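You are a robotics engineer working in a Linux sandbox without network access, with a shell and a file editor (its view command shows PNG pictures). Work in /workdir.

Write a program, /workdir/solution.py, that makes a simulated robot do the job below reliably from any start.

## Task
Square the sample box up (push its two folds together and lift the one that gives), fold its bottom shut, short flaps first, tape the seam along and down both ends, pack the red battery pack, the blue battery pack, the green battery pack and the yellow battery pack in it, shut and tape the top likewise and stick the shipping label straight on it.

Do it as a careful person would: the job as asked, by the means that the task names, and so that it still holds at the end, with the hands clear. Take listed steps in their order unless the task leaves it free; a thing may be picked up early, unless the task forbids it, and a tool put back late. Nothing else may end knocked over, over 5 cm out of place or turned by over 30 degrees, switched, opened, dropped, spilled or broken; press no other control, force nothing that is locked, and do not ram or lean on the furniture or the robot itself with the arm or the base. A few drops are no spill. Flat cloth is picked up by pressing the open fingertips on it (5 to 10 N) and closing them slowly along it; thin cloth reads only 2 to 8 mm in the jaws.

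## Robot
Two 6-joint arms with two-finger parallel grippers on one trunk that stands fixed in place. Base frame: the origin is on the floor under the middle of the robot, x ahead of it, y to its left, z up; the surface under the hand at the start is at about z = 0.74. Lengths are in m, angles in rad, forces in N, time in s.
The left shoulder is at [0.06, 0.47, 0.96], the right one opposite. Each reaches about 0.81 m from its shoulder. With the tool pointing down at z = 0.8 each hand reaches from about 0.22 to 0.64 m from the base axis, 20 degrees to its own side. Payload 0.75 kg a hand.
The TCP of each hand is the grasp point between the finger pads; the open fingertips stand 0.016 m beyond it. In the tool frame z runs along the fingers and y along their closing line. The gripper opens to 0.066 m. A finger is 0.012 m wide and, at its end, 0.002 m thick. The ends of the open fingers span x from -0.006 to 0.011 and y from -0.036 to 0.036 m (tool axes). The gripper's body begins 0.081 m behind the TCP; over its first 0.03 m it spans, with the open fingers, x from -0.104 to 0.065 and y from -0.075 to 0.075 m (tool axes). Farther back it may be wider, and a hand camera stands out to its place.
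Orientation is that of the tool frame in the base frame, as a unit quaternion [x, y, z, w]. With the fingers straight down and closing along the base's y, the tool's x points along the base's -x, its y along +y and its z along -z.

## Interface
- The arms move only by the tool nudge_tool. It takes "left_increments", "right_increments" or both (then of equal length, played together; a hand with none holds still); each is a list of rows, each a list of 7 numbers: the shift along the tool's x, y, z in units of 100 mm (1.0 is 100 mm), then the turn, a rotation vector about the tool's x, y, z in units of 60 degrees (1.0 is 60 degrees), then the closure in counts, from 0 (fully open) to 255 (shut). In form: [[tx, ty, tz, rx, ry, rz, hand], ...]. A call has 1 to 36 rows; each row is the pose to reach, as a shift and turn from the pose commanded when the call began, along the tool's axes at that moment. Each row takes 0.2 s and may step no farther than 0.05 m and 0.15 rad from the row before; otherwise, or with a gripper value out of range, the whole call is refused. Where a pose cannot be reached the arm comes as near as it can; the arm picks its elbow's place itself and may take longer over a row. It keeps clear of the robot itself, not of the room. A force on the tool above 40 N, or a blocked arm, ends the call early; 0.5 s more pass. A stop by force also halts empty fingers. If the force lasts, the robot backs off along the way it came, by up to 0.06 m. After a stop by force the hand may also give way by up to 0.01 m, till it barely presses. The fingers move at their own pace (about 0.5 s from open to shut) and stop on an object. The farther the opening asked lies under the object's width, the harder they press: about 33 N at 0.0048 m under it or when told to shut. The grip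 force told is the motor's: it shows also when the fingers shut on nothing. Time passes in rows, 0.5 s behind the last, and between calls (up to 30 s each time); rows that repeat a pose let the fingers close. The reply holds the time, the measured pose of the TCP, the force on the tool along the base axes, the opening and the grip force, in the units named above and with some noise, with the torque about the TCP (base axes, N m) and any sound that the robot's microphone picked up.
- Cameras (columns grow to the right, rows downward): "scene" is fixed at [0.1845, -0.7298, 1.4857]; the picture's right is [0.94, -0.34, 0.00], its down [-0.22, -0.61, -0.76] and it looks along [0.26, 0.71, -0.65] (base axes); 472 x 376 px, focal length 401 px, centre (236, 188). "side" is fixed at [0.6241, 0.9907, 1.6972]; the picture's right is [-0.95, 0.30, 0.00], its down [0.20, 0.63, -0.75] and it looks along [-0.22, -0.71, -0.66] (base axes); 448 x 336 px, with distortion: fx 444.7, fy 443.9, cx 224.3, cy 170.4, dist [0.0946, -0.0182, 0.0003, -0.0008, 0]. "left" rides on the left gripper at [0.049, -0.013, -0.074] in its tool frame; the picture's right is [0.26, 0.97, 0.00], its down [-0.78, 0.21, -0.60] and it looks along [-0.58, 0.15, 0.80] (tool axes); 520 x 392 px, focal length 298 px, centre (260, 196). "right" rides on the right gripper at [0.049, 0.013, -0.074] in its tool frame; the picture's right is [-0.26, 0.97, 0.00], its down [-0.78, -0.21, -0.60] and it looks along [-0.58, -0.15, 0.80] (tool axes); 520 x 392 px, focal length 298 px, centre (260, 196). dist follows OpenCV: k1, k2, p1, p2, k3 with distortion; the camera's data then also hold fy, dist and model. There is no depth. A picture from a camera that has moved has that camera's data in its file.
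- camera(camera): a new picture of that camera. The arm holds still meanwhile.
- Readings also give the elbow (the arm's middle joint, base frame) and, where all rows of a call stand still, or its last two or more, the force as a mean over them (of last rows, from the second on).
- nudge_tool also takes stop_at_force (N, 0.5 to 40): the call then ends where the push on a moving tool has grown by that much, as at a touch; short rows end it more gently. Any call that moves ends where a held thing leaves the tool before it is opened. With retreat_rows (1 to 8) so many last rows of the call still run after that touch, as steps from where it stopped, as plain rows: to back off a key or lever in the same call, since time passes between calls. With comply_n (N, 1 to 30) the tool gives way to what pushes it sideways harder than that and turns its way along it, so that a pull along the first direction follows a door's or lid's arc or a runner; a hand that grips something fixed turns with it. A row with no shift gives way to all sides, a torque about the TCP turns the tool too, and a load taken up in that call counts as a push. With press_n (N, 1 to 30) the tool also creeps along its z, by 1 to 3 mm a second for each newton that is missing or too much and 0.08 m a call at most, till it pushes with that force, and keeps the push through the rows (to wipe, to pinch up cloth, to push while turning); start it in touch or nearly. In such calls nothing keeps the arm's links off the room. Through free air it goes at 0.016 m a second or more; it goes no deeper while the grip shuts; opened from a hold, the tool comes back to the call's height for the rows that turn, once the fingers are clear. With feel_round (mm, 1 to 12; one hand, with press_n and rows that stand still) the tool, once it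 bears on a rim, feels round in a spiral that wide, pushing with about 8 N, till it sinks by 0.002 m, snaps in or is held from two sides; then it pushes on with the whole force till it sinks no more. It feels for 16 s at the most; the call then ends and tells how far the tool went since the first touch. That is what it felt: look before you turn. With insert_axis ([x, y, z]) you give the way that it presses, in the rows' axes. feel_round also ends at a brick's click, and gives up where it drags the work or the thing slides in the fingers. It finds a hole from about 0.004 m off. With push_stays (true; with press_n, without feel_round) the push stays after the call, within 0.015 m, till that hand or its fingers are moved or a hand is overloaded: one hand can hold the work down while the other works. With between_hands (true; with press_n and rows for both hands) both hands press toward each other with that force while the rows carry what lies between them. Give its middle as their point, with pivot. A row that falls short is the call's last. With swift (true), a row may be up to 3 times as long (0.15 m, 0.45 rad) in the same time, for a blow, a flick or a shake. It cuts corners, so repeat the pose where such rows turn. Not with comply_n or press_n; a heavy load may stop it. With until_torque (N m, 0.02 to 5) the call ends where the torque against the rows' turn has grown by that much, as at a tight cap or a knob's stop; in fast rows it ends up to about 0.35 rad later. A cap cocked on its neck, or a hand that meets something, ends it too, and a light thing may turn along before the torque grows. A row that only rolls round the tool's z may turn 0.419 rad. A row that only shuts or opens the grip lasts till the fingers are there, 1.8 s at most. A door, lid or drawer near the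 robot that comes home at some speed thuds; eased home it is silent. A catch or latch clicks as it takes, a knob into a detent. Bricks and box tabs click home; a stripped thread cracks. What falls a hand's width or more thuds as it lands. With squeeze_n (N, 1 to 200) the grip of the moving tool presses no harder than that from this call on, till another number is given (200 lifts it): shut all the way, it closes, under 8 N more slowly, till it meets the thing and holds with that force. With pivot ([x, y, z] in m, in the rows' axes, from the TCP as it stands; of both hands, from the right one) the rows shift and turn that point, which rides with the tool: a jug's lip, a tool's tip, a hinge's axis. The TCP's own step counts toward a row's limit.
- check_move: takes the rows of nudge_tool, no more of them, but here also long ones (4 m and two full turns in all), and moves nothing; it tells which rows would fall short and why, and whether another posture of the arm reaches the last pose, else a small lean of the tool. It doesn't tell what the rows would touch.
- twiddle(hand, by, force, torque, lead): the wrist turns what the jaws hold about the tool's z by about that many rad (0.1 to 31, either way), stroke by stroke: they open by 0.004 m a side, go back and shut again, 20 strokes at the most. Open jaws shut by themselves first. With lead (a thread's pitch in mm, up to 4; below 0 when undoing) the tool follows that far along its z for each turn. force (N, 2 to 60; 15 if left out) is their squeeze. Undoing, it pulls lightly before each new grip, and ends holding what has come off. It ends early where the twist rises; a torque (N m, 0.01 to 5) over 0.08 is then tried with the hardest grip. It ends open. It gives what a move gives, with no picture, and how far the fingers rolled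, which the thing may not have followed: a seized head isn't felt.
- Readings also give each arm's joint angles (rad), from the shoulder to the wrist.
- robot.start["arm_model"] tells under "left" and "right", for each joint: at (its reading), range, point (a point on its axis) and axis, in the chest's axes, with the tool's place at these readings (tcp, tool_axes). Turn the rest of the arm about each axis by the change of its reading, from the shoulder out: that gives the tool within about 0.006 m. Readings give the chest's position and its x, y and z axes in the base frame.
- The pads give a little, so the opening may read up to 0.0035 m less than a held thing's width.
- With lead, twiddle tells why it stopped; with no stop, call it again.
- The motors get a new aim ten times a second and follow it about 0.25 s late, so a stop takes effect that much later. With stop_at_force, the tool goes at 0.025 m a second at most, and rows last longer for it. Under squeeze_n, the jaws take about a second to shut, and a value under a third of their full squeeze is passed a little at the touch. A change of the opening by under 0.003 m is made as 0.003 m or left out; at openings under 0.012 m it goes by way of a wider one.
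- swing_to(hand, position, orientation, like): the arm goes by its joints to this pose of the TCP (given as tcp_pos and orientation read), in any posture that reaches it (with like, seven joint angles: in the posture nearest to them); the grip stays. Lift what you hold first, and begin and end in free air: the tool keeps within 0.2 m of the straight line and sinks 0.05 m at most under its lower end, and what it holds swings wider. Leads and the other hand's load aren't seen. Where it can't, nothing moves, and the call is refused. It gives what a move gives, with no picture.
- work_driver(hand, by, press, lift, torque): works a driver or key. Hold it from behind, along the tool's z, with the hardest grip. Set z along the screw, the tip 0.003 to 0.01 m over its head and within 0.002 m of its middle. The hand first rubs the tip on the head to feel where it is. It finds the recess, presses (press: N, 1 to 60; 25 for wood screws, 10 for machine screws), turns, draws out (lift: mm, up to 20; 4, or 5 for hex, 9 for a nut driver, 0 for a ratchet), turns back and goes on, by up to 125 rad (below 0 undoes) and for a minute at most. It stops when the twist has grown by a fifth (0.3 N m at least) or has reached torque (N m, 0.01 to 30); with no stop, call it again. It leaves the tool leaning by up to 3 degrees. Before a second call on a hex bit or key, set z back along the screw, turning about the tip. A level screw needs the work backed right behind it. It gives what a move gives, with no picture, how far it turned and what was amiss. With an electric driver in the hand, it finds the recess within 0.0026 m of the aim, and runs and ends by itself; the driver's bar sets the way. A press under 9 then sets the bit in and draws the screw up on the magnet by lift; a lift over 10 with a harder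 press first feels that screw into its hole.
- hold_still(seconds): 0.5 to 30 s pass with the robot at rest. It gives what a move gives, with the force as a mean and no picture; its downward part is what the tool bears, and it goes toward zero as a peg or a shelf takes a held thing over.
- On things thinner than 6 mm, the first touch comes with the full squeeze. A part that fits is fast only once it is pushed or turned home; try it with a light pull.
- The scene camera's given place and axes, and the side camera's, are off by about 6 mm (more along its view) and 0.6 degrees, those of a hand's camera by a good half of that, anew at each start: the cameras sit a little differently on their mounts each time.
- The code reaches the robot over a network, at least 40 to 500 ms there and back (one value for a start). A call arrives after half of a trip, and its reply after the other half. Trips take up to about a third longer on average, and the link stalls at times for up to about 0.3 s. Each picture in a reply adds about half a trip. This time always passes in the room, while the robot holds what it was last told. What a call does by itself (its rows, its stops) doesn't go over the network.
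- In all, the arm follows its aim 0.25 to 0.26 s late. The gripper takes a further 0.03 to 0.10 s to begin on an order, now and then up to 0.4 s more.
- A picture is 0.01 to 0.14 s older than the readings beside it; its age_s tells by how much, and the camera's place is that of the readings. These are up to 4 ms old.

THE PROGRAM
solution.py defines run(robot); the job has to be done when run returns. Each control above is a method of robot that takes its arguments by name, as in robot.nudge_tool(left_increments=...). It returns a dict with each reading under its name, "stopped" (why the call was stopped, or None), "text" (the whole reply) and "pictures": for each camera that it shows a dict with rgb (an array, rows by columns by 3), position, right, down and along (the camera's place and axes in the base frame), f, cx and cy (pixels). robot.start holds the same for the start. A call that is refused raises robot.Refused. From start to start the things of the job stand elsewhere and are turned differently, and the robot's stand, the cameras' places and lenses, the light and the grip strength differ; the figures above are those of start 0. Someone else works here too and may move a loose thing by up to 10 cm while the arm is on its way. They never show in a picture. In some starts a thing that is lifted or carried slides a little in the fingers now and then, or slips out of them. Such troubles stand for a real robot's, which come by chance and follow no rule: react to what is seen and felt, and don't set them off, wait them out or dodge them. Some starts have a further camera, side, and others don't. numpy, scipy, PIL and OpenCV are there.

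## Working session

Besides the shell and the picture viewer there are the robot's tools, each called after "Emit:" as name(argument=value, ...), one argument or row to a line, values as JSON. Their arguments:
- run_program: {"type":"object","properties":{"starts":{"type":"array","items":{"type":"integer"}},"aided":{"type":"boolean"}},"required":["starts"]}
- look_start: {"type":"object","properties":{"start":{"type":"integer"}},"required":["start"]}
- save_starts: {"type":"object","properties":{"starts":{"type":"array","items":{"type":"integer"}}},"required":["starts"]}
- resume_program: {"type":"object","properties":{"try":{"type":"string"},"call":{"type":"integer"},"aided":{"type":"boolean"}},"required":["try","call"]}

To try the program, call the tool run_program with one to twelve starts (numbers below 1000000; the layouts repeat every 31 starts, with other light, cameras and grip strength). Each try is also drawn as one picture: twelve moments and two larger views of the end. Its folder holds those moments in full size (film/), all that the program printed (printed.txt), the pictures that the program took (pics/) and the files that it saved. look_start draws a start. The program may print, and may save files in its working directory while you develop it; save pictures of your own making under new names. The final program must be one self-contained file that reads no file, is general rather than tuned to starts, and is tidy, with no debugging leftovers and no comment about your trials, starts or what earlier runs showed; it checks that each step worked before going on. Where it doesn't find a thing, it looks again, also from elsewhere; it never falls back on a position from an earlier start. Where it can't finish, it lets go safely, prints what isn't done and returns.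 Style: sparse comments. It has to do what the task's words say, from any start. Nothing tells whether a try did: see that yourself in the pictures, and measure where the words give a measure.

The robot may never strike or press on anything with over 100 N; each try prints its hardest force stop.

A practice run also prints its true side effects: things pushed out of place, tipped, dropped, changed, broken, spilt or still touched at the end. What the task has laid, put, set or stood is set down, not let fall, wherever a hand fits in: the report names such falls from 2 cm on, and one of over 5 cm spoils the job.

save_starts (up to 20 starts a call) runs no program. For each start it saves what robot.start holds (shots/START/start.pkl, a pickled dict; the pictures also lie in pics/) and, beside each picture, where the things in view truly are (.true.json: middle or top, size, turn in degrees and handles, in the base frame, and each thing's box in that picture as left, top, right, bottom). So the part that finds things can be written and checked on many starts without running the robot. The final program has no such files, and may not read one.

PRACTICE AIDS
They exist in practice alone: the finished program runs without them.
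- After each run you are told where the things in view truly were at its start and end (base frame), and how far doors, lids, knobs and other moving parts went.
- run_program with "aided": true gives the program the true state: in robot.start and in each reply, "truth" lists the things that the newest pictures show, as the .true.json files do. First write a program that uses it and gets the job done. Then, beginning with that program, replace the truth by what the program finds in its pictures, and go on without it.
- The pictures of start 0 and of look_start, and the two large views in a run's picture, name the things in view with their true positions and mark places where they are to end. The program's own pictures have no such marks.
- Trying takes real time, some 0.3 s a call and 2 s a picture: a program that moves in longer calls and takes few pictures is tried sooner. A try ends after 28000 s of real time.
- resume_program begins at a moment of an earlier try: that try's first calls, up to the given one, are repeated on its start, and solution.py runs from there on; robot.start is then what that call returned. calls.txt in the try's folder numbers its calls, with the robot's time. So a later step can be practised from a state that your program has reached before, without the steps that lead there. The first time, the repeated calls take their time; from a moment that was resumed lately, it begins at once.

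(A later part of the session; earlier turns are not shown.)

View /workdir/v/a.png

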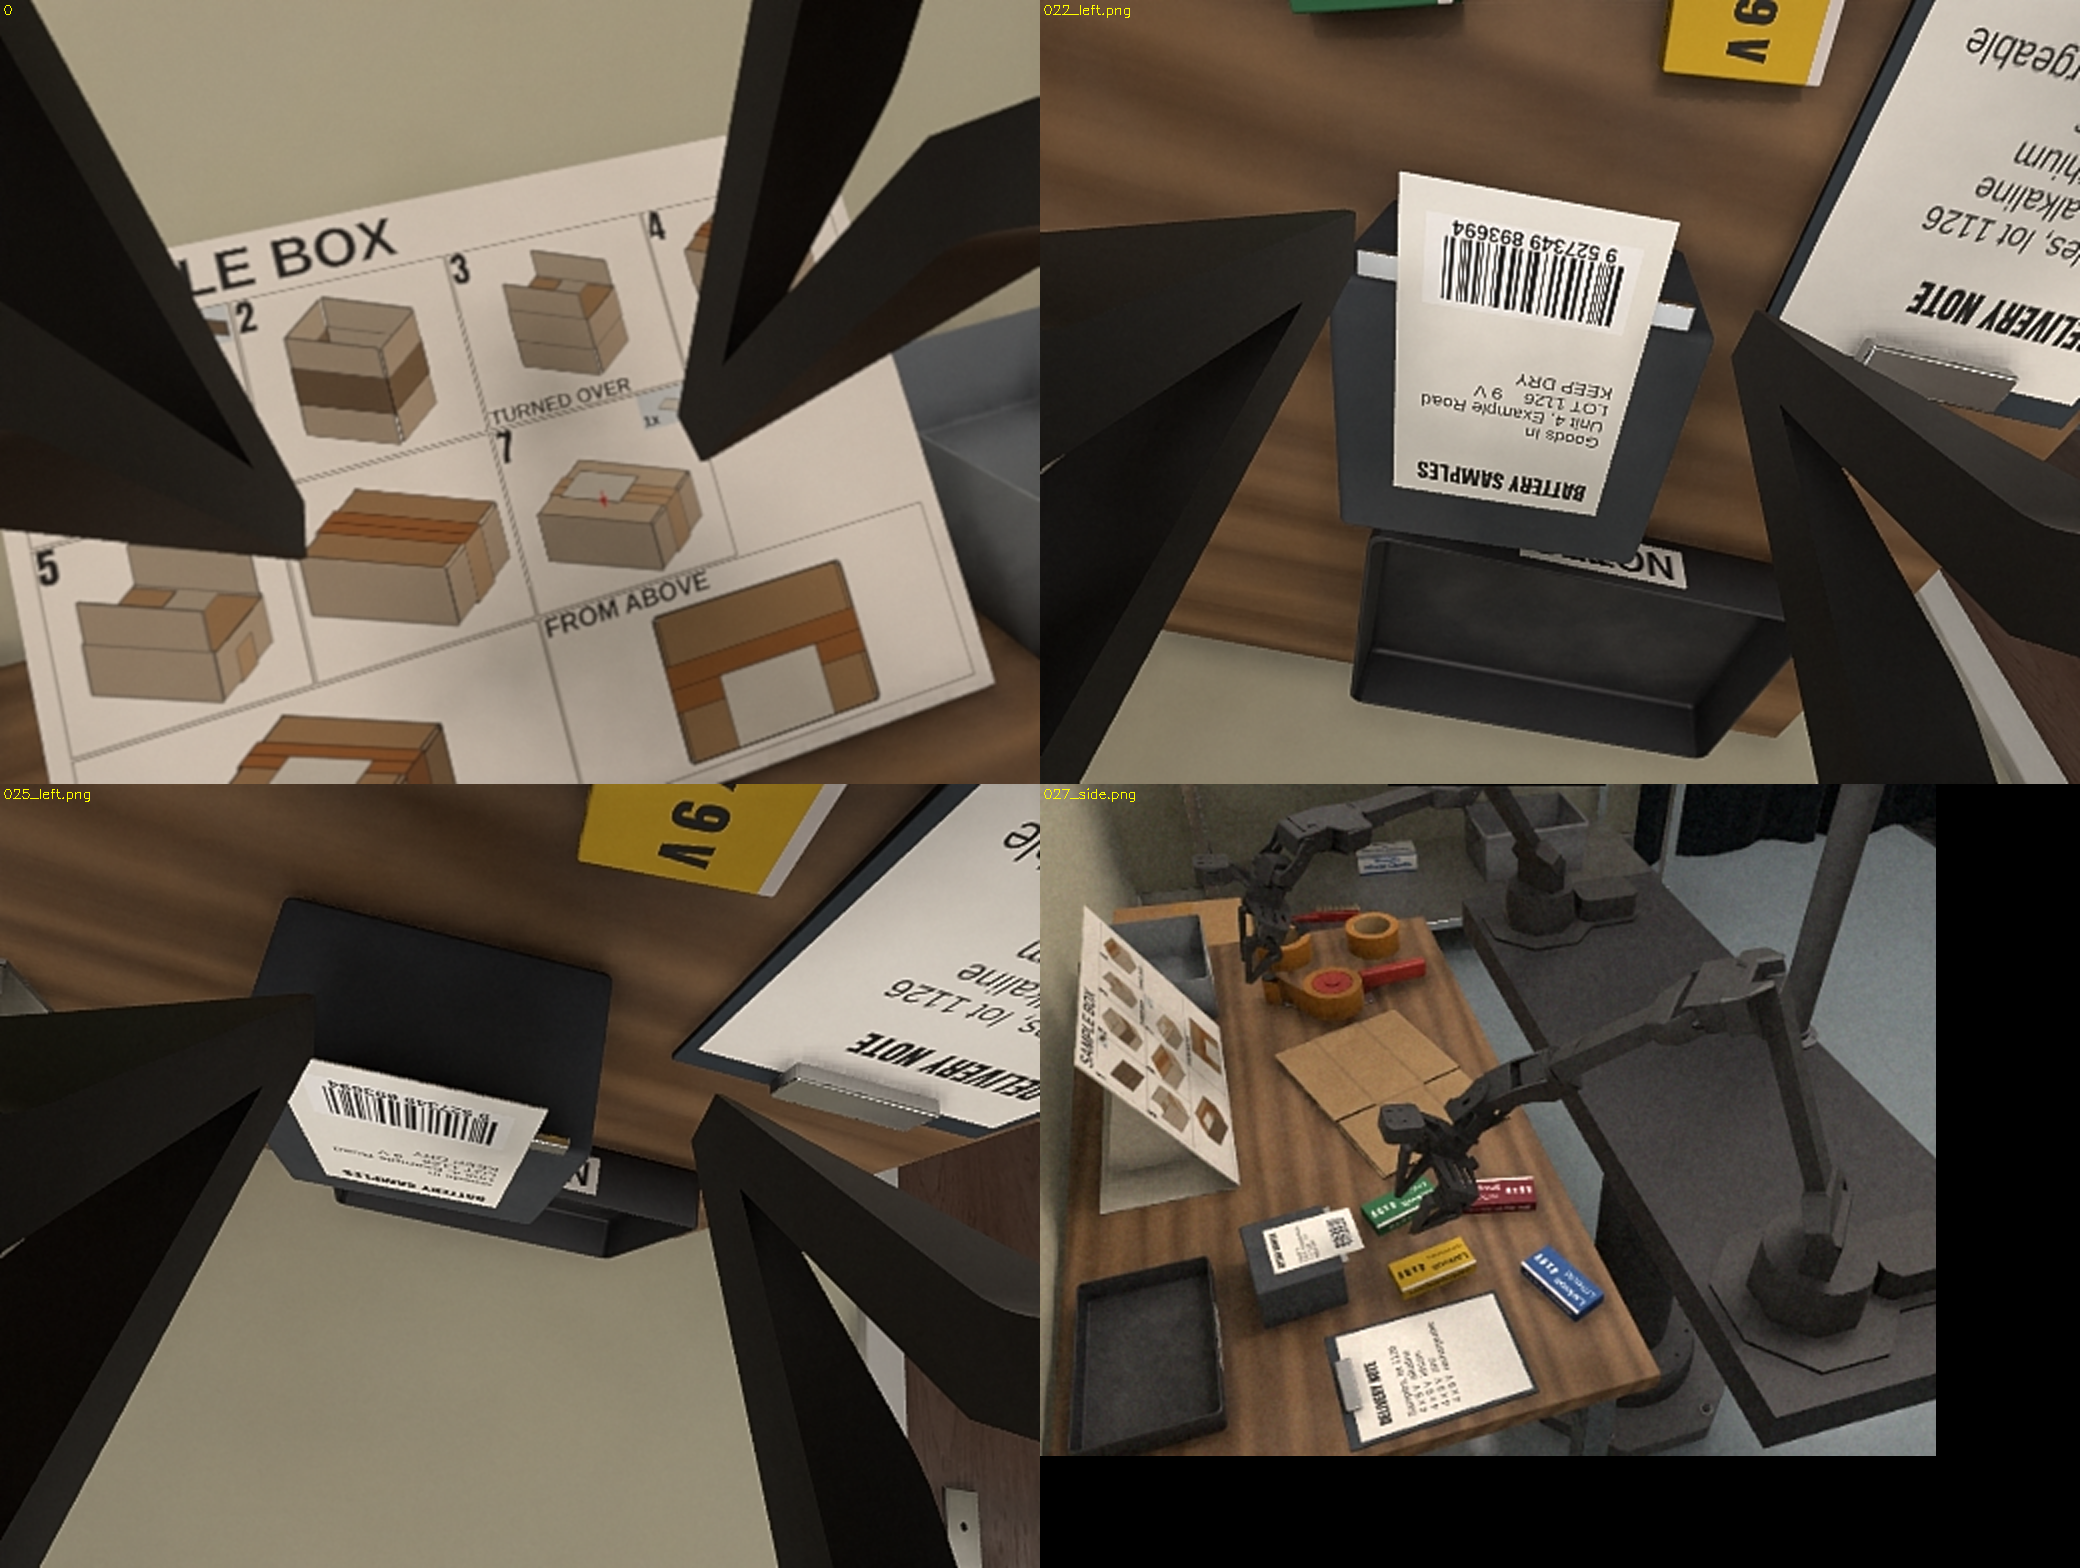

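View /workdir/runs/003_start0/film.png

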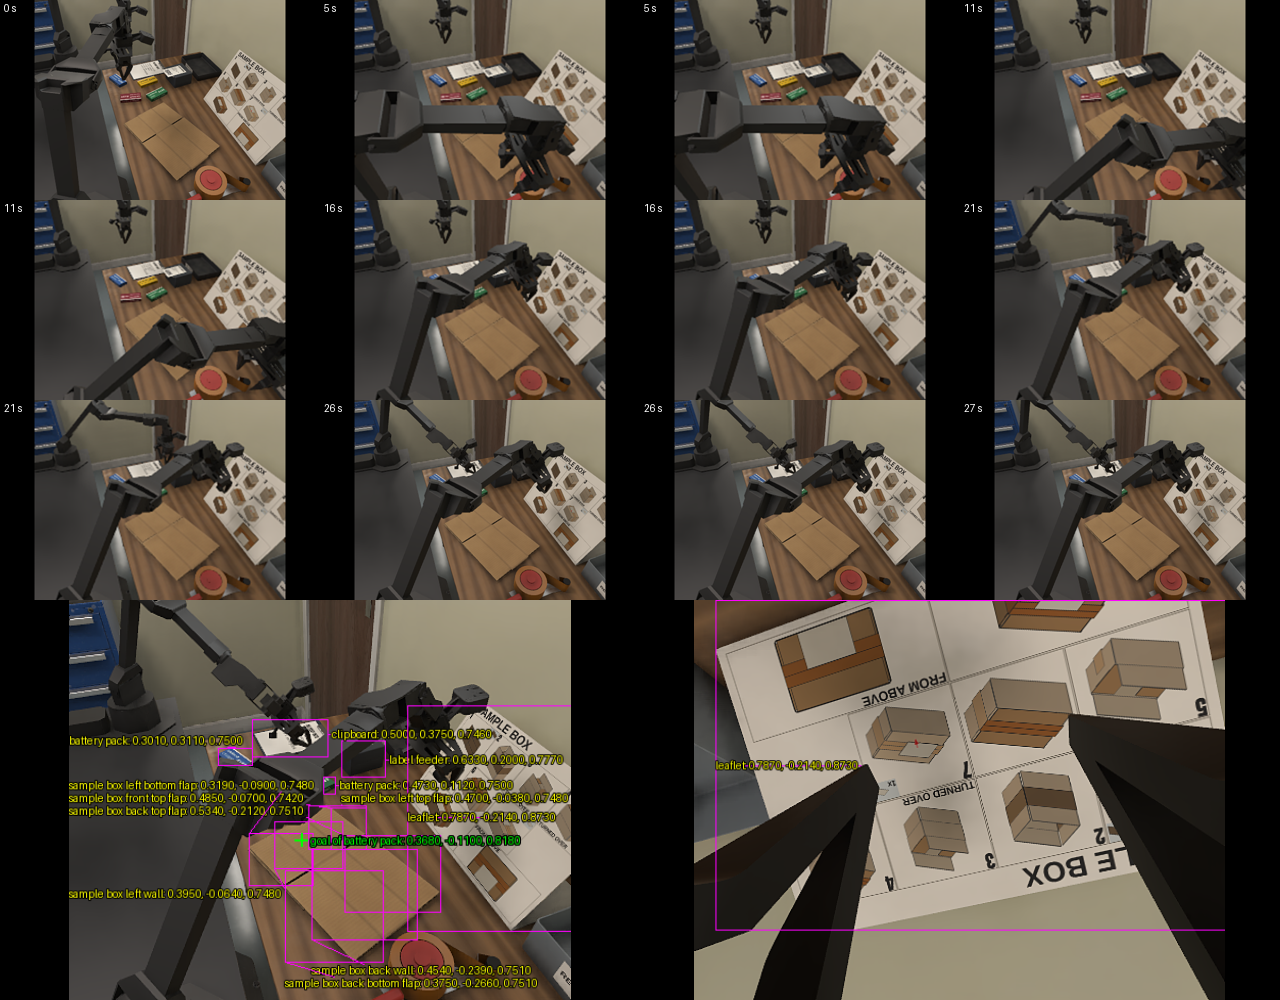

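```bash
cd /workdir && mkdir -p src && cat > src/kin.py <<'EOF'
import numpy as np
import cv2
from scipy.optimize import least_squares
from scipy.spatial.transform import Rotation as Rot

HANDS = ('left', 'right')
TABLE = 0.74
X, Y, Z = np.eye(3)
rad = np.radians


def unit(v):
    v = np.asarray(v, float)
    return v / np.linalg.norm(v)


def turn(axis, angle):
    return cv2.Rodrigues(np.asarray(axis, float) * angle)[0]


def rotvec(R):
    return Rot.from_matrix(R).as_rotvec()


def pose(p, R=None):
    T = np.eye(4)
    T[:3, 3] = p
    if R is not None:
        T[:3, :3] = R
    return T


def inv(T):
    return pose(-T[:3, :3].T @ T[:3, 3], T[:3, :3].T)


def apply(T, p):
    return np.asarray(p, float) @ T[:3, :3].T + T[:3, 3]


def frame(z, y):
    z = unit(z)
    y = unit(np.asarray(y, float) - z * np.dot(y, z))
    return np.column_stack([np.cross(y, z), y, z])


def blend(A, B, t):
    w = rotvec(A[:3, :3].T @ B[:3, :3])
    return pose(A[:3, 3] * (1 - t) + B[:3, 3] * t, A[:3, :3] @ turn(w, t))


def gap(A, B):
    return np.linalg.norm(A[:3, 3] - B[:3, 3]), np.linalg.norm(rotvec(A[:3, :3].T @ B[:3, :3]))


def wrap(a, period=2 * np.pi):
    return (a + period / 2) % period - period / 2


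class Chain:
    """Kinematics of one arm: waist, shoulder, elbow and a spherical wrist."""
    UPPER, CRANK, FORE, HAND = 0.30594, 0.1974, 0.30, 0.1998
    LOW = np.array([-3.054, -1.815, 0.035, -3.054, -1.832, -3.054])
    HIGH = np.array([3.054, 1.2217, 3.106, 3.054, 2.199, 3.054])

    def __init__(self, hand):
        self.sign = -1.0 if hand == 'left' else 1.0
        self.base = np.array([0.06, -0.47 * self.sign, 0.96])

    def links(self, q):
        s = self.sign
        R1 = turn(Z, s * q[0])
        elbow = self.base + R1 @ turn(Y, q[1] + self.CRANK) @ Z * self.UPPER
        R3 = R1 @ turn(Y, q[1] + q[2])
        wrist = elbow + R3[:, 2] * self.FORE
        R4 = R3 @ turn(Z, s * q[3])
        R6 = R4 @ turn(Y, q[4]) @ turn(Z, s * q[5])
        T = pose(wrist + R6[:, 2] * self.HAND, R6)
        points = np.array([self.base, self.base, elbow, wrist, wrist, wrist])
        axes = np.array([s * Z, R1[:, 1], R1[:, 1], s * R3[:, 2], R4[:, 1], s * R6[:, 2]])
        return T, points, axes

    def fk(self, q):
        return self.links(q)[0]

    def jacobian(self, q):
        T, points, axes = self.links(q)
        return np.vstack([np.cross(axes, T[:3, 3] - points).T, axes.T])

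    def solutions(self, T):
        s = self.sign
        w = T[:3, 3] - T[:3, 2] * self.HAND - self.base
        d = np.linalg.norm(w)
        if d > self.UPPER + self.FORE - 1e-4 or d < 0.05:
            return []
        a = np.arccos((d * d + self.UPPER ** 2 - self.FORE ** 2) / (2 * d * self.UPPER))
        b = np.arccos((d * d + self.FORE ** 2 - self.UPPER ** 2) / (2 * d * self.FORE))
        yaw, lean = np.arctan2(w[1], w[0]), np.arctan2(np.hypot(w[0], w[1]), w[2])
        q1 = lean - a - self.CRANK
        M = (turn(Z, yaw) @ turn(Y, lean + b)).T @ T[:3, :3]
        bend = np.arccos(np.clip(M[2, 2], -1, 1))
        return [np.array([s * yaw, q1, lean + b - q1, s * np.arctan2(k * M[1, 2], k * M[0, 2]), k * bend,
                          s * np.arctan2(k * M[2, 1], -k * M[2, 0])]) for k in (1, -1)]

    def ik(self, T, near):
        found = [np.r_[q[:3], near[3:] + wrap(q[3:] - near[3:])] for q in self.solutions(T)]
        return min(found, key=lambda q: np.abs(q - near).sum()) if found else None

    def margin(self, q):
        if q is None:
            return -1.0
        return min((q - self.LOW).min(), (self.HIGH - q).min(), q[2] - self.CRANK - 0.12)
EOF
cat > t0.py <<'EOF'
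exec(open('src/kin.py').read())
import pickle
for i in (0,5,12):
    s=pickle.load(open(f'shots/{i}/start.pkl','rb'))
    for h in HANDS:
        c=Chain(h); q=np.delete(s['arm_model'][h]['at'],2)
        T=c.fk(q); print(T[:3,3].round(4), s[h+'_tcp_pos'], Rot.from_matrix(T[:3,:3]).as_quat().round(3), s[h+'_orientation'], (c.ik(T,q)-q).round(5))
        p=s['pictures'][h]; C=pose(p['position'],np.column_stack([p['right'],p['down'],p['along']]))
        print((inv(T)@C).round(4)[:3].tolist(), p['f'])
print(Chain('left').fk([0.735, 0.424, 1.866, -0.949, 0.543, 1.497])[:3,3], Rot.from_matrix(Chain('left').fk([0.735, 0.424, 1.866, -0.949, 0.543, 1.497])[:3,:3]).as_quat())
print(Chain('right').fk([0.532, 0.654, 0.887, -0.272, 1.147, 0.581])[:3,3], Rot.from_matrix(Chain('right').fk([0.532, 0.654, 0.887, -0.272, 1.147, 0.581])[:3,:3]).as_quat())
EOF
python3 t0.py; python3 -c "
import cv2,scipy,numpy; print(cv2.__version__,scipy.__version__,numpy.__version__)"; pip list 2>/dev/null; which gcc g++ cc
```

```text
[0.3538 0.2227 1.0433] [0.3536, 0.223, 1.0435] [ 0.001  1.     0.006 -0.008] [0.001, 1.0, 0.006, -0.008] [-0. -0.  0.  0.  0.  0.]
[[0.2568, -0.7758, -0.5764, 0.0492], [0.9665, 0.2062, 0.153, -0.0124], [0.0002, -0.5964, 0.8028, -0.074]] 297.5
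[ 0.2784 -0.0764  1.0565] [0.2782, -0.0768, 1.0567] [-0.003  1.    -0.01  -0.006] [-0.003, 1.0, -0.01, -0.006] [ 0. -0.  0.  0. -0.  0.]
[[-0.2563, -0.7757, -0.5768, 0.0487], [0.9666, -0.2053, -0.1534, 0.0124], [0.0006, -0.5968, 0.8023, -0.0742]] 297.5
[0.4108 0.2783 1.0311] [0.4105, 0.2785, 1.0311] [ 0.001  1.     0.005 -0.01 ] [0.001, 1.0, 0.005, -0.01] [ 0. -0. -0.  0.  0.  0.]
[[0.2555, -0.775, -0.5779, 0.0482], [0.9667, 0.2049, 0.1527, -0.013], [0.0001, -0.5978, 0.8016, -0.0742]] 297.5
[ 0.3352 -0.11    1.0254] [0.3349, -0.1102, 1.0257] [-0.003  1.    -0.008 -0.007] [-0.003, 1.0, -0.009, -0.007] [ 0. -0. -0.  0.  0.  0.]
[[-0.258, -0.7743, -0.5778, 0.0489], [0.9662, -0.2071, -0.1539, 0.0124], [-0.0005, -0.598, 0.8015, -0.0742]] 297.5
[0.3511 0.0277 0.989 ] [0.351, 0.0281, 0.9894] [ 0.004  1.     0.01  -0.007] [0.004, 1.0, 0.01, -0.007] [-0.  0.  0.  0.  0. -0.]
[[0.2572, -0.775, -0.5773, 0.0493], [0.9663, 0.207, 0.1525, -0.0126], [0.0013, -0.5971, 0.8022, -0.0746]] 297.5
[ 0.3787 -0.3551  0.9906] [0.3784, -0.355, 0.9905] [-0.002  1.    -0.002 -0.008] [-0.002, 1.0, -0.002, -0.008] [ 0. -0. -0.  0.  0.  0.]
[[-0.2565, -0.7754, -0.5771, 0.0486], [0.9666, -0.2052, -0.1539, 0.0127], [0.0009, -0.5973, 0.802, -0.0742]] 297.5
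[0.48191165 0.20172692 0.85317844] [-0.00170689  0.94616544  0.00607172  0.32362198]
[ 0.61684714 -0.19901209  0.99762763] [-0.0028793   0.96575484  0.00478023  0.25939633]
4.12.0 1.16.1 2.3.5which: no gcc in (/usr/local/sbin:/usr/local/bin:/usr/sbin:/usr/bin:/sbin:/bin)
which: no g++ in (/usr/local/sbin:/usr/local/bin:/usr/sbin:/usr/bin:/sbin:/bin)
which: no cc in (/usr/local/sbin:/usr/local/bin:/usr/sbin:/usr/bin:/sbin:/bin)
```

```bash
cd /workdir && cat > src/rig0.py <<'EOF'
import pickle, time
LOG = []

class Rig:
    def __init__(self, robot):
        self.robot = robot
        self.chain = {h: Chain(h) for h in HANDS}
        self.read, self.q = {}, {}
        self.take(robot.start)
        self.cmd = {h: self.read[h].copy() for h in HANDS}
        self.grip = {h: 0 for h in HANDS}
        LOG.append(('start', robot.start))

    def take(self, r):
        self.last = r
        for h in HANDS:
            self.read[h] = pose(r[h + '_tcp_pos'], Rot.from_quat(r[h + '_orientation']).as_matrix())
            q = np.delete(r[h + '_joint angles'], 2)
            self.q[h] = q

    def play(self, paths, grips=None, **opts):
        n = len(next(iter(paths.values())))
        for a in range(0, n, 36):
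            args = {}
            for h, P in paths.items():
                back = inv(self.cmd[h])
                rows = []
                for k in range(a, min(n, a + 36)):
                    D = back @ P[k]
                    g = self.grip[h] if not grips or h not in grips else grips[h][k]
                    rows.append([float(v) for v in np.r_[D[:3, 3] * 10, rotvec(D[:3, :3]) * 3 / np.pi, g]])
                args[h + '_increments'] = rows
            r = self.robot.nudge_tool(**args, **opts)
            self.take(r)
            for h, P in paths.items():
                self.cmd[h] = self.read[h].copy() if r['stopped'] else P[min(n, a + 36) - 1]
                self.grip[h] = args[h + '_increments'][-1][6]
            LOG.append(('move', r, {h: self.cmd[h].copy() for h in HANDS}))
            if r['stopped']:
                print('STOP', r['stopped'])
                break
        return r

    def line(self, goals, step=0.03, swing=0.12, rest=0, grip=None, **opts):
        n = 1
        for h, T in goals.items():
            d, a = gap(self.cmd[h], T)
            n = max(n, int(np.ceil(d / step)), int(np.ceil(a / swing)))
        paths = {h: [blend(self.cmd[h], T, min(1, k / n)) for k in range(1, n + 1 + rest)] for h, T in goals.items()}
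        if grip: self.grip.update(grip)
        return self.play(paths, **opts)

    def joints(self, goals, rest=0):
        q0 = {h: self.chain[h].ik(self.cmd[h], self.q[h]) for h in goals}
        q1 = {h: (g if np.ndim(g) == 1 else self.chain[h].ik(g, q0[h])) for h, g in goals.items()}
        n = 1
        while True:
            paths = {h: [self.chain[h].fk(q0[h] + (q1[h] - q0[h]) * min(1, k / n)) for k in range(0, n + 1 + rest)] for h in goals}
            G = np.array([gap(a, b) for P in paths.values() for a, b in zip(P, P[1:])])
            if G[:, 0].max() < 0.04 and G[:, 1].max() < 0.13: break
            n += 1
        return self.play({h: P[1:] for h, P in paths.items()})

    def look(self, cam):
        r = self.robot.camera(camera=cam)
        LOG.append(('cam', cam, r, {h: self.read[h].copy() for h in HANDS}, {h: self.q[h].copy() for h in HANDS}, self.last))
        return r

def save():
    pickle.dump(LOG, open('log.pkl', 'wb'))
EOF
cat > src/e1.py <<'EOF'
def run(robot):
    g = Rig(robot)
    rng = np.random.default_rng(1)
    try:
        g.joints({'left': pose([0.3,0.45,1.05], frame(-Z,Y)), 'right': pose([0.3,-0.47,1.05], frame(-Z,Y))})
        r=g.look('right'); print(r['truth'])
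        g.look('scene')
        for h in HANDS:
            c=g.chain[h]
            p=robot.start['pictures'][h]
            M=inv(pose(robot.start[h+'_tcp_pos'],Rot.from_quat(robot.start[h+'_orientation']).as_matrix()))@pose(p['position'],np.column_stack([p['right'],p['down'],p['along']]))
            home=g.q[h].copy()
            Q=[]
            while len(Q)<30:
                q=np.array([rng.uniform(0.2,1.3),rng.uniform(-0.3,0.9),rng.uniform(0.6,2.2),rng.uniform(-1.5,1.5),rng.uniform(0.4,2.0),rng.uniform(-2.5,2.8)])
                T=c.fk(q); C=T@M
                if C[2,2]>-0.6 or not 0.92<T[2,3]<1.1 or T[0,3]>0.55 or T[0,3]<0.22: continue
                a=C[:3,3]+C[:3,2]*(TABLE-C[2,3])/C[2,2]
                if abs(a[0]-0.45)>0.1 or not -0.15<a[1]<0.2: continue
                Q.append(q)
            Q.sort(key=lambda q:q[5]+0.0*q[3])
            for q in Q:
                q0=g.q[h]
                zs=[c.fk(q0+(q-q0)*t)[2,3] for t in np.linspace(0,1,11)]
                if min(zs)<0.88: continue
                g.joints({h:q},rest=2)
                print(h,q.round(2),(g.q[h]-q).round(3),g.last[h+'_wrist_force'])
                g.look(h)
            g.joints({h:home})
    finally:
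        save()
EOF
cat src/kin.py src/rig0.py src/e1.py > solution.py
```

```text
(no output)
```

Emit:
run_program(
  starts=[0,8],
  aided=true,
)

```text
start 0: the program ran to its end; ended at 244 s after 125 calls; force stops 0; side effects: none; picture: runs/004_start0/film.png
truly, at the start (base frame, m): sample box middle [0.406, -0.097, 0.742], turned -71.0 degrees; battery pack middle [0.334, 0.134, 0.75], turned 167.0 degrees; sample box inside top [0.368, -0.11, 0.818], turned -71.0 degrees; battery pack middle [0.301, 0.311, 0.75], turned -67.0 degrees; battery pack middle [0.473, 0.112, 0.75], turned 18.0 degrees; battery pack middle [0.46, 0.237, 0.75], turned 10.0 degrees; shipping label middle [0.607, 0.198, 0.815], turned -85.0 degrees; sample box left bottom flap middle [0.319, -0.09, 0.748], turned to 0.0 degrees (shut 90.0, open 0.0); sample box front bottom flap middle [0.327, -0.124, 0.742], turned to 0.0 degrees (shut 90.0, open 0.0); sample box left wall middle [0.395, -0.064, 0.748], turned to 2.0 degrees (shut 90.0, open 0.0); sample box left top flap middle [0.47, -0.038, 0.748], turned to 0.0 degrees (shut 90.0, open 0.0); clipboard middle [0.5, 0.375, 0.746], turned -88.0 degrees; sample box back bottom flap middle [0.375, -0.266, 0.751], turned to 0.0 degrees (shut 90.0, open 0.0); sample box front top flap middle [0.485, -0.07, 0.742], turned to 0.0 degrees (shut 90.0, open 0.0); sample box back wall middle [0.454, -0.239, 0.751], turned to 178.0 degrees (shut 90.0, open 0.0); label feeder middle [0.633, 0.2, 0.777], turned -85.0 degrees
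truly, at the end (base frame, m): sample box middle [0.406, -0.097, 0.742], turned -71.0 degrees; battery pack middle [0.334, 0.134, 0.75], turned 167.0 degrees; sample box inside top [0.368, -0.11, 0.818], turned -71.0 degrees; battery pack middle [0.301, 0.311, 0.75], turned -67.0 degrees; battery pack middle [0.473, 0.112, 0.75], turned 18.0 degrees; battery pack middle [0.46, 0.237, 0.75], turned 10.0 degrees; shipping label middle [0.607, 0.198, 0.815], turned -85.0 degrees; red tape gun middle [0.44, -0.45, 0.769], turned 6.0 degrees; spare tape roll middle [0.36, -0.635, 0.764], turned 90.0 degrees; sample box back bottom flap middle [0.375, -0.266, 0.751], turned to 0.0 degrees (shut 90.0, open 0.0); clipboard middle [0.5, 0.375, 0.746], turned -88.0 degrees; sample box back wall middle [0.454, -0.239, 0.751], turned to 178.0 degrees (shut 90.0, open 0.0); spare tape roll middle [0.54, -0.64, 0.764], turned 90.0 degrees
truly, parts that move: sample box left bottom flap turns from 90 (shut) to 0 (open) degrees: 0 at the start, 0 to 0 on the way, 0 at the end; sample box front bottom flap turns from 90 (shut) to 0 (open) degrees: 0 at the start, 0 to 0 on the way, 0 at the end; sample box left wall turns from 90 (shut) to 0 (open) degrees: 2 at the start, 2 to 2 on the way, 2 at the end; sample box left top flap turns from 90 (shut) to 0 (open) degrees: 0 at the start, 0 to 0 on the way, 0 at the end; sample box back bottom flap turns from 90 (shut) to 0 (open) degrees: 0 at the start, 0 to 0 on the way, 0 at the end; sample box front top flap turns from 90 (shut) to 0 (open) degrees: 0 at the start, 0 to 0 on the way, 0 at the end; sample box back wall turns from 90 (shut) to 0 (open) degrees: 178 at the start, 178 to 178 on the way, 178 at the end; sample box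 back top flap turns from 90 (shut) to 0 (open) degrees: 0 at the start, 0 to 0 on the way, 0 at the end
0.006] [-4.5, -2.4, -0.9]
right [ 1.13  0.75  0.87 -0.56  1.81 -1.39] [ 0.002  0.016 -0.016  0.004  0.004 -0.008] [-0.2, 0.1, -0.5]
right [ 0.61  0.05  1.74 -0.26  1.17 -1.35] [-0.     0.014 -0.002  0.012 -0.003 -0.009] [2.5, 1.8, 1.3]
right [ 1.11  0.09  1.93 -1.25  0.56 -1.25] [ 0.002 -0.008 -0.006 -0.     0.008  0.   ] [1.0, 0.6, 1.6]
right [ 0.83  0.4   1.47 -0.32  1.36 -0.97] [ 0.005 -0.004  0.001  0.005  0.003 -0.012] [-2.8, -3.2, 0.1]
right [ 1.23  0.23  1.84 -0.65  1.28 -0.49] [-0.004  0.01  -0.002 -0.002 -0.008 -0.004] [0.7, 2.2, -0.4]
right [ 0.46  0.23  1.36  0.31  1.68 -0.24] [ 0.002  0.006  0.009  0.002  0.    -0.012] [-2.0, -1.2, -1.5]
right [ 0.78  0.69  1.03  0.3   1.58 -0.22] [-0.    -0.007  0.01   0.006  0.004 -0.007] [-3.6, -3.0, -1.1]
right [ 0.34  0.65  0.88  0.45  1.92 -0.17] [-0.004  0.029  0.003  0.009  0.001 -0.009] [-0.8, 0.5, -1.6]
right [ 0.87 -0.04  1.88  0.03  1.4  -0.16] [-0.008  0.012 -0.012  0.009 -0.001 -0.007] [2.1, 1.6, 0.6]
right [0.5  0.55 1.37 0.86 1.55 0.26] [ 0.004 -0.006  0.009  0.001  0.    -0.006] [-2.7, -1.3, -0.4]
right [0.58 0.15 1.64 0.44 1.28 0.55] [-0.01   0.012 -0.006  0.011  0.004 -0.011] [1.4, 1.0, -1.2]
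right [ 0.88 -0.    1.9   0.32  0.97  0.7 ] [-0.003  0.006 -0.002  0.005 -0.001 -0.004] [2.0, 2.5, -0.5]
right [ 0.76 -0.24  1.89  0.27  1.23  0.7 ] [ 0.004  0.004  0.008  0.008 -0.007 -0.008] [1.6, 1.3, -0.4]
right [0.39 0.58 1.37 0.86 1.34 0.93] [ 0.002  0.     0.006  0.007  0.006 -0.008] [-3.4, -1.1, 0.0]
right [0.68 0.85 0.7  0.92 1.32 1.01] [-0.     0.012 -0.012 -0.002  0.007 -0.001] [-4.9, -4.9, -0.5]
right [0.5  0.12 1.81 0.83 0.79 1.46] [-0.     0.015 -0.011  0.013  0.013 -0.016] [3.6, 2.1, -0.6]
right [0.27 0.52 1.23 0.96 1.22 1.75] [-0.002 -0.002  0.013  0.007  0.002 -0.007] [-4.1, -0.6, -1.5]
right [0.8  0.44 1.66 1.11 0.45 1.83] [-0.003  0.024 -0.015 -0.002  0.005  0.001] [2.2, 1.7, -1.3]
right [0.48 0.16 1.72 0.73 0.65 2.02] [-0.001  0.021 -0.006  0.02   0.    -0.019] [2.7, 1.5, 0.2]
right [0.71 0.23 1.72 0.52 0.65 2.43] [-0.004 -0.011  0.005  0.019 -0.001 -0.022] [0.4, -0.8, 0.5]
right [ 1.26  0.1   1.55 -0.21  0.82  2.53] [ 0.005  0.014  0.007 -0.006  0.004  0.005] [-0.2, -0.5, -1.4]
right [ 1.29  0.73  0.99 -0.29  0.64  2.65] [-0.006  0.007 -0.015  0.     0.018 -0.01 ] [-0.8, -4.1, 0.2]
right [0.72 0.79 0.66 0.35 1.07 2.77] [ 0.002 -0.006  0.02   0.002 -0.008 -0.005] [-2.7, -3.1, -0.6]
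right [ 1.23 -0.17  1.98 -0.4   0.49  2.79] [-0.005  0.005  0.001 -0.009 -0.005  0.008] [1.1, 3.3, 0.8]

start 8: the program ran to its end; ended at 184 s after 125 calls; force stops 0; side effects: none; picture: runs/004_start8/film.png
truly, at the start (base frame, m): sample box middle [0.405, -0.115, 0.742], turned -90.0 degrees; battery pack middle [0.359, 0.061, 0.75], turned -55.0 degrees; sample box inside top [0.365, -0.115, 0.818], turned -90.0 degrees; battery pack middle [0.302, 0.235, 0.75], turned 106.0 degrees; battery pack middle [0.575, -0.011, 0.75], turned 95.0 degrees; battery pack middle [0.441, 0.173, 0.75], turned 178.0 degrees; shipping label middle [0.61, 0.12, 0.815], turned -90.0 degrees; sample box left bottom flap middle [0.325, -0.08, 0.748], turned to 0.0 degrees (shut 90.0, open 0.0); sample box front bottom flap middle [0.321, -0.115, 0.742], turned to 0.0 degrees (shut 90.0, open 0.0); clipboard middle [0.5, 0.325, 0.746], turned -88.0 degrees; sample box left wall middle [0.405, -0.08, 0.748], turned to 2.0 degrees (shut 90.0, open 0.0); sample box back bottom flap middle [0.321, -0.265, 0.751], turned to 0.0 degrees (shut 90.0, open 0.0); sample box left top flap middle [0.485, -0.08, 0.748], turned to 0.0 degrees (shut 90.0, open 0.0); sample box front top flap middle [0.489, -0.115, 0.742], turned to 0.0 degrees (shut 90.0, open 0.0); sample box back wall middle [0.405, -0.265, 0.751], turned to 178.0 degrees (shut 90.0, open 0.0); label feeder middle [0.636, 0.12, 0.777], turned -90.0 degrees
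truly, at the end (base frame, m): sample box middle [0.405, -0.115, 0.742], turned -90.0 degrees; battery pack middle [0.359, 0.061, 0.75], turned -55.0 degrees; sample box inside top [0.365, -0.115, 0.818], turned -90.0 degrees; battery pack middle [0.302, 0.235, 0.75], turned 106.0 degrees; battery pack middle [0.575, -0.011, 0.75], turned 95.0 degrees; battery pack middle [0.441, 0.173, 0.75], turned 178.0 degrees; shipping label middle [0.61, 0.12, 0.815], turned -90.0 degrees; red tape gun middle [0.444, -0.496, 0.769], turned 10.0 degrees; sample box right bottom flap middle [0.325, -0.3, 0.744], turned to -0.0 degrees (shut 90.0, open 0.0); sample box back bottom flap middle [0.321, -0.265, 0.751], turned to 0.0 degrees (shut 90.0, open 0.0); sample box right wall middle [0.405, -0.3, 0.744], turned to 2.0 degrees (shut 90.0, open 0.0); spare tape roll middle [0.36, -0.685, 0.764], turned 90.0 degrees; sample box back wall middle [0.405, -0.265, 0.751], turned to 178.0 degrees (shut 90.0, open 0.0); clipboard middle [0.5, 0.325, 0.746], turned -88.0 degrees; sample box right top flap middle [0.485, -0.3, 0.744], turned to -0.0 degrees (shut 90.0, open 0.0); sample box back top flap middle [0.489, -0.265, 0.751], turned to 0.0 degrees (shut 90.0, open 0.0)
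truly, parts that move: sample box left bottom flap turns from 90 (shut) to 0 (open) degrees: 0 at the start, 0 to 0 on the way, 0 at the end; sample box front bottom flap turns from 90 (shut) to 0 (open) degrees: 0 at the start, 0 to 0 on the way, 0 at the end; sample box left wall turns from 90 (shut) to 0 (open) degrees: 2 at the start, 2 to 2 on the way, 2 at the end; sample box back bottom flap turns from 90 (shut) to 0 (open) degrees: 0 at the start, 0 to 0 on the way, 0 at the end; sample box left top flap turns from 90 (shut) to 0 (open) degrees: 0 at the start, 0 to 0 on the way, 0 at the end; sample box front top flap turns from 90 (shut) to 0 (open) degrees: 0 at the start, 0 to 0 on the way, 0 at the end; sample box back wall turns from 90 (shut) to 0 (open) degrees: 178 at the start, 178 to 178 on the way, 178 at the end; sample box back top flap turns from 90 (shut) to 0 (open) degrees: 0 at the start, 0 to 0 on the way, 0 at the end
9 -0.014] [0.2, 0.8, 1.3]
right [ 0.61  0.05  1.74 -0.26  1.17 -1.35] [ 0.005  0.012 -0.006  0.003  0.003 -0.002] [2.4, 0.6, -0.8]
right [ 1.11  0.09  1.93 -1.25  0.56 -1.25] [-0.005 -0.005 -0.01   0.002 -0.    -0.004] [0.6, -0.4, 1.5]
right [ 1.06  0.03  1.55 -0.48  1.77 -1.03] [ 0.007  0.001  0.017 -0.    -0.005 -0.003] [0.1, 0.1, -1.9]
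right [ 0.83  0.4   1.47 -0.32  1.36 -0.97] [-0.001 -0.002  0.004  0.004  0.005 -0.009] [-2.5, -2.0, -0.6]
right [ 1.23  0.23  1.84 -0.65  1.28 -0.49] [-0.004  0.013 -0.009  0.    -0.001 -0.005] [0.5, 2.7, 0.2]
right [ 0.46  0.23  1.36  0.31  1.68 -0.24] [-0.008  0.015  0.02   0.009 -0.009 -0.017] [-0.1, 0.4, -1.7]
right [ 0.78  0.69  1.03  0.3   1.58 -0.22] [-0.006 -0.011  0.015  0.005  0.001 -0.013] [-3.8, -2.9, 0.1]
right [ 0.34  0.65  0.88  0.45  1.92 -0.17] [-0.005  0.005  0.032  0.005 -0.004 -0.013] [-0.4, -0.2, -1.3]
right [ 0.87 -0.04  1.88  0.03  1.4  -0.16] [-0.013 -0.004 -0.     0.003  0.003 -0.016] [1.7, 2.2, 0.5]
right [0.5  0.55 1.37 0.86 1.55 0.26] [ 0.004 -0.002  0.005 -0.001 -0.003 -0.006] [-3.6, -0.6, -0.1]
right [0.58 0.15 1.64 0.44 1.28 0.55] [-0.012  0.014 -0.002  0.009  0.002 -0.013] [3.4, 0.6, 1.3]
right [ 0.88 -0.    1.9   0.32  0.97  0.7 ] [-0.004  0.018 -0.02   0.003  0.011 -0.007] [2.2, 1.6, -0.3]
right [ 0.76 -0.24  1.89  0.27  1.23  0.7 ] [ 0.003  0.02  -0.007  0.009 -0.002 -0.003] [-0.1, 0.9, -0.6]
right [0.39 0.58 1.37 0.86 1.34 0.93] [-0.001  0.005 -0.008  0.004  0.009 -0.004] [-3.0, -1.5, -0.1]
right [0.68 0.85 0.7  0.92 1.32 1.01] [-0.005 -0.     0.008  0.004  0.005 -0.006] [-3.9, -3.4, -0.8]
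right [0.5  0.12 1.81 0.83 0.79 1.46] [ 0.001  0.015  0.002  0.023 -0.001 -0.025] [2.4, 0.9, -0.3]
right [0.27 0.52 1.23 0.96 1.22 1.75] [-0.005  0.005  0.01   0.011  0.002 -0.013] [-2.4, -0.3, -1.5]
right [0.8  0.44 1.66 1.11 0.45 1.83] [-0.001  0.022 -0.018 -0.011  0.014  0.006] [2.2, 2.4, -0.2]
right [0.48 0.16 1.72 0.73 0.65 2.02] [-0.008  0.016 -0.003  0.029  0.008 -0.025] [2.8, 2.7, -1.0]
right [0.71 0.23 1.72 0.52 0.65 2.43] [-0.006 -0.008  0.01   0.017 -0.005 -0.02 ] [-1.6, -1.2, -0.2]
right [ 1.26  0.1   1.55 -0.21  0.82  2.53] [ 0.002  0.016  0.016 -0.008 -0.005  0.002] [-0.1, 0.1, -1.9]
right [ 1.29  0.73  0.99 -0.29  0.64  2.65] [-0.009  0.009 -0.02   0.012  0.022 -0.019] [-1.3, -5.3, 0.0]
right [0.72 0.79 0.66 0.35 1.07 2.77] [-0.005  0.025 -0.04   0.     0.017 -0.   ] [1.9, 0.9, 1.3]
right [ 1.23 -0.17  1.98 -0.4   0.49  2.79] [ 0.002  0.02  -0.009 -0.021 -0.002  0.02 ] [0.8, 2.7, 0.2]
```

```bash
cd /workdir; ls runs; cut -c1-1500 runs/004*0/printed.txt
```

```text
003_start0
004_start0
004_start8
[{'name': 'sample box', 'centre': [0.406, -0.097, 0.742], 'size': [0.22, 0.091, 0.004], 'yaw': -71.0, 'tilt': 0, 'foot_top_z': [0.74, 0.743]}, {'name': 'battery pack', 'centre': [0.334, 0.134, 0.75], 'size': [0.108, 0.051, 0.02], 'yaw': 167.0, 'tilt': 0, 'foot_top_z': [0.74, 0.76]}, {'name': 'sample box inside', 'top': [0.368, -0.11, 0.818], 'size': [0.208, 0.138], 'yaw': -71.0}, {'name': 'battery pack', 'centre': [0.301, 0.311, 0.75], 'size': [0.108, 0.051, 0.02], 'yaw': -67.0, 'tilt': 0, 'foot_top_z': [0.74, 0.76]}, {'name': 'battery pack', 'centre': [0.473, 0.112, 0.75], 'size': [0.108, 0.051, 0.02], 'yaw': 18.0, 'tilt': 0, 'foot_top_z': [0.74, 0.76]}, {'name': 'battery pack', 'centre': [0.46, 0.237, 0.75], 'size': [0.108, 0.051, 0.02], 'yaw': 10.0, 'tilt':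 0, 'foot_top_z': [0.74, 0.76]}, {'name': 'shipping label', 'centre': [0.607, 0.198, 0.815], 'size': [0.076, 0.114, 0.0], 'yaw': -85.0, 'tilt': 0, 'foot_top_z': [0.814, 0.816]}, {'name': 'red tape gun', 'centre': [0.44, -0.45, 0.769], 'size': [0.307, 0.125, 0.058], 'yaw': 6.0, 'tilt': 0, 'foot_top_z': [0.74, 0.798], 'handles': [[0.348, -0.477, 0.769]]}, {'name': 'spare tape roll', 'centre': [0.36, -0.635, 0.764], 'size': [0.108, 0.103, 0.048], 'yaw': 90.0, 'tilt': 0, 'foot_top_z': [0.74, 0.788]}, {'name': 'sample box back bottom flap', 'centre': [0.375, -0.266, 0.751], 'handles': [[0.359, -0.31, 0.751]], 'moves': 'turns', 'axis': [0.32, -0.95, 0.0], 'pivot': [0.411, -0.254, 0.751], 'now': 0.0, 'shut_open': [90.0, 0.0]}, 
left [ 0.95  0.18  1.6  -0.4   0.59 -2.5 ] [-0.002 -0.008  0.012 -0.003  0.006  0.007] [-2.5, 2.4, 0.3]
left [ 0.24 -0.16  2.17  0.13  0.58 -2.47] [ 0.002  0.009 -0.004  0.019 -0.    -0.012] [2.2, -0.8, 0.1]
left [ 0.88  0.31  1.32 -0.44  0.77 -2.  ] [ 0.003 -0.005  0.011 -0.002  0.001  0.002] [-1.2, 2.8, -1.0]
left [ 0.94  0.38  1.31 -0.53  1.27 -1.95] [-0.002 -0.007  0.003  0.    -0.004 -0.003] [-0.3, -0.2, 0.5]
left [ 0.96  0.48  0.85 -0.41  1.56 -1.82] [-0.002  0.001  0.    -0.001  0.006 -0.006] [-3.3, 3.0, -2.1]
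left [ 0.69  0.23  1.48 -0.17  0.95 -1.45] [ 0.004  0.019 -0.004 -0.006  0.     0.003] [2.9, -2.5, 1.5]
left [ 1.06  0.07  1.66 -0.75  1.39 -1.44] [-0.005  0.014 -0.009 -0.001 -0.003 -0.004] [2.5, -2.0, 0.6]
left [ 1.11  0.4   1.52 -0.88  1.19 -1.08] [-0.006 -0.001 -0.005  0.004  0.009 -0.011] [-1.6, 2.0, 1.0]
left [ 0.89 -0.06  1.99 -0.49  1.   -1.01] [ 0.011  0.012 -0.014 -0.008  0.009  0.001] [1.6, -2.1, 0.8]
left [ 0.56  0.43  1.    0.17  1.63 -0.98] [ 0.002 -0.002  0.004  0.     0.002 -0.003] [-3.9, 1.4, -1.8]
left [ 0.71  0.41  1.24  0.05  1.39 -0.93] [-0.003  0.02  -0.005 -0.001  0.    -0.002] [3.1, -2.9, 0.3]
left [ 0.33  0.75  1.08  0.74  1.9  -0.62] [ 0.003  0.002 -0.002  0.     0.001 -0.001] [-3.9, 1.3, 0.6]
left [ 0.58  0.48  0.9   0.28  1.86 -0.56] [-0.003  0.026 -0.006  0.004  0.007 -0.   ] [-0.1, -0.1, -1.6]
left [ 0.87  0.39  1.5  -0.61  1.45 -0.55] [-0.003  0.021 -0.012  0.007  0.002 -0.006] [2.6, -1.9, -0.2]
left [ 0.85  0.04  1.74  0.33  1.09 -0.05] [ 0.008  0.013 -0.004 -0.009  0.005  0.   ] [1.2, -1.6, 0.1]
left [0.23 0.65 1.61 1.49 1.35 0.17] [-0.001  0.002 -0.005 -0.006  0.006  0.003] [-2.7, 0.7, 1.1]
left [ 0.51 -0.2   2.07  0.58  1.24  0.22] [-0.006  0.004 -0.007 -0.002  0.002 -0.001] [2.7, 0.1, 0.1]
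left [0.32 0.62 1.37 1.36 1.46 0.33] [ 0.008 -0.004  0.004 -0.002 -0.001  0.001] [-3.6, 1.4, 0.4]
left [0.65 0.05 1.65 0.64 1.42 0.66] [-0.008  0.012 -0.007 -0.002  0.005 -0.003] [1.6, -0.2, -0.2]
left [0.65 0.47 1.   0.29 1.93 0.7 ] [-0.005 -0.001 -0.006  0.001  0.007  0.004] [-2.8, 2.8, -1.1]
left [0.56 0.11 1.96 1.06 0.93 0.7 ] [ 0.002  0.015 -0.003  0.001  0.001 -0.003] [2.6, -2.2, 0.5]
left [0.69 0.52 1.27 0.49 1.48 0.97] [-0.006 -0.003 -0.001  0.     0.003 -0.002] [-4.3, 3.0, -0.5]
left [0.44 0.36 1.78 1.2  1.08 1.13] [ 0.003  0.014 -0.003 -0.002  0.004 -0.007] [3.3, -0.9, -0.4]
left [0.58 0.25 1.68 0.95 1.01 1.25] [-0.006  0.017  0.009  0.004  0.001 -0.01 ] [0.6, 0.4, -2.1]
left [0.62 0.52 1.48 0.94 0.86 2.06] [-0.005 -0.007  0.006 -0.005  0.     0.003] [-3.0, 2.7, 0.8]
left [0.74 0.05 1.67 0.57 0.67 2.08] [-0.006  0.02  -0.015 -0.011  0.01   0.008] [3.0, -1.4, -0.6]
left [0.54 0.72 0.69 0.77 1.48 2.16] [-0.001  0.009 -0.016 -0.003  0.008  0.003] [-5.8, 2.7, -1.2]
left [ 1.27  0.71  0.62 -0.08  1.34  2.21] [ 0.009  0.025  0.005 -0.01  -0.006 -0.   ] [2.0, -7.4, 1.7]
left [0.76 0.18 1.83 0.09 0.43 2.24] [ 0.007  0.015 -0.003 -0.008  0.002  0.008] [2.2, -2.7, -0.4]
left [0.64 0.61 0.99 0.57 1.08 2.63] [ 0.006  0.002 -0.003 -0.01   0.006  0.001] [-3.6, 1.4, 0.0]
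right [ 1.25  0.23  1.44 -0.93  0.99 -2.32] [-0.001 -0.005  0.007  0.005  0.003  0.004] [0.2, -3.2, -1.3]
right [ 0.53  0.28  1.57  0.15  1.   -2.23] [ 0.004 -0.006 -0.009  0.013  0.006 -0.006] [-0.3, 0.5, 0.8]
right [ 0.56  0.01  2.16  0.05  0.41 -2.  ] [-0.004  0.004 -0.001  0.019  0.003 -0.013] [2.9, 0.4, -0.5]
right [ 1.25  0.55  1.5  -1.12  0.55 -1.78] [ 0.001 -0.004  0.015 -0.014  0.003  0.015] [-1.3, -2.9, 0.5]
right [ 0.44  0.31  1.6   0.22  1.04 -1.58] [ 0.003  0.019 -0.008  0.012  0.002 -0.011] [4.4, 2.0, -0.7]
right [ 0.61  0.76  0.75 -0.04  1.73 -1.51] [-0.004  0.005 -0.007  0.013  0.01  -0.006] [-4.5, -2.4, -0.9]
right [ 1.13  0.75  0.87 -0.56  1.81 -1.39] [ 0.002  0.016 -0.016  0.004  0.004 -0.008] [-0.2, 0.1, -0.5]
right [ 0.61  0.05  1.74 -0.26  1.17 -1.35] [-0.     0.014 -0.002  0.012 -0.003 -0.009] [2.5, 1.8, 1.3]
right [ 1.11  0.09  1.93 -1.25  0.56 -1.25] [ 0.002 -0.008 -0.006 -0.     0.008  0.   ] [1.0, 0.6, 1.6]
right [ 0.83  0.4   1.47 -0.32  1.36 -0.97] [ 0.005 -0.004  0.001  0.005  0.003 -0.012] [-2.8, -3.2, 0.1]
right [ 1.23  0.23  1.84 -0.65  1.28 -0.49] [-0.004  0.01  -0.002 -0.002 -0.008 -0.004] [0.7, 2.2, -0.4]
right [ 0.46  0.23  1.36  0.31  1.68 -0.24] [ 0.002  0.006  0.009  0.002  0.    -0.012] [-2.0, -1.2, -1.5]
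right [ 0.78  0.69  1.03  0.3   1.58 -0.22] [-0.    -0.007  0.01   0.006  0.004 -0.007] [-3.6, -3.0, -1.1]
right [ 0.34  0.65  0.88  0.45  1.92 -0.17] [-0.004  0.029  0.003  0.009  0.001 -0.009] [-0.8, 0.5, -1.6]
right [ 0.87 -0.04  1.88  0.03  1.4  -0.16] [-0.008  0.012 -0.012  0.009 -0.001 -0.007] [2.1, 1.6, 0.6]
right [0.5  0.55 1.37 0.86 1.55 0.26] [ 0.004 -0.006  0.009  0.001  0.    -0.006] [-2.7, -1.3, -0.4]
right [0.58 0.15 1.64 0.44 1.28 0.55] [-0.01   0.012 -0.006  0.011  0.004 -0.011] [1.4, 1.0, -1.2]
right [ 0.88 -0.    1.9   0.32  0.97  0.7 ] [-0.003  0.006 -0.002  0.005 -0.001 -0.004] [2.0, 2.5, -0.5]
right [ 0.76 -0.24  1.89  0.27  1.23  0.7 ] [ 0.004  0.004  0.008  0.008 -0.007 -0.008] [1.6, 1.3, -0.4]
right [0.39 0.58 1.37 0.86 1.34 0.93] [ 0.002  0.     0.006  0.007  0.006 -0.008] [-3.4, -1.1, 0.0]
right [0.68 0.85 0.7  0.92 1.32 1.01] [-0.     0.012 -0.012 -0.002  0.007 -0.001] [-4.9, -4.9, -0.5]
right [0.5  0.12 1.81 0.83 0.79 1.46] [-0.     0.015 -0.011  0.013  0.013 -0.016] [3.6, 2.1, -0.6]
right [0.27 0.52 1.23 0.96 1.22 1.75] [-0.002 -0.002  0.013  0.007  0.002 -0.007] [-4.1, -0.6, -1.5]
right [0.8  0.44 1.66 1.11 0.45 1.83] [-0.003  0.024 -0.015 -0.002  0.005  0.001] [2.2, 1.7, -1.3]
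right [0.48 0.16 1.72 0.73 0.65 2.02] [-0.001  0.021 -0.006  0.02   0.    -0.019] [2.7, 1.5, 0.2]
right [0.71 0.23 1.72 0.52 0.65 2.43] [-0.004 -0.011  0.005  0.019 -0.001 -0.022] [0.4, -0.8, 0.5]
right [ 1.26  0.1   1.55 -0.21  0.82  2.53] [ 0.005  0.014  0.007 -0.006  0.004  0.005] [-0.2, -0.5, -1.4]
right [ 1.29  0.73  0.99 -0.29  0.64  2.65] [-0.006  0.007 -0.015  0.     0.018 -0.01 ] [-0.8, -4.1, 0.2]
right [0.72 0.79 0.66 0.35 1.07 2.77] [ 0.002 -0.006  0.02   0.002 -0.008 -0.005] [-2.7, -3.1, -0.6]
right [ 1.23 -0.17  1.98 -0.4   0.49  2.79] [-0.005  0.005  0.001 -0.009 -0.005  0.008] [1.1, 3.3, 0.8]
```

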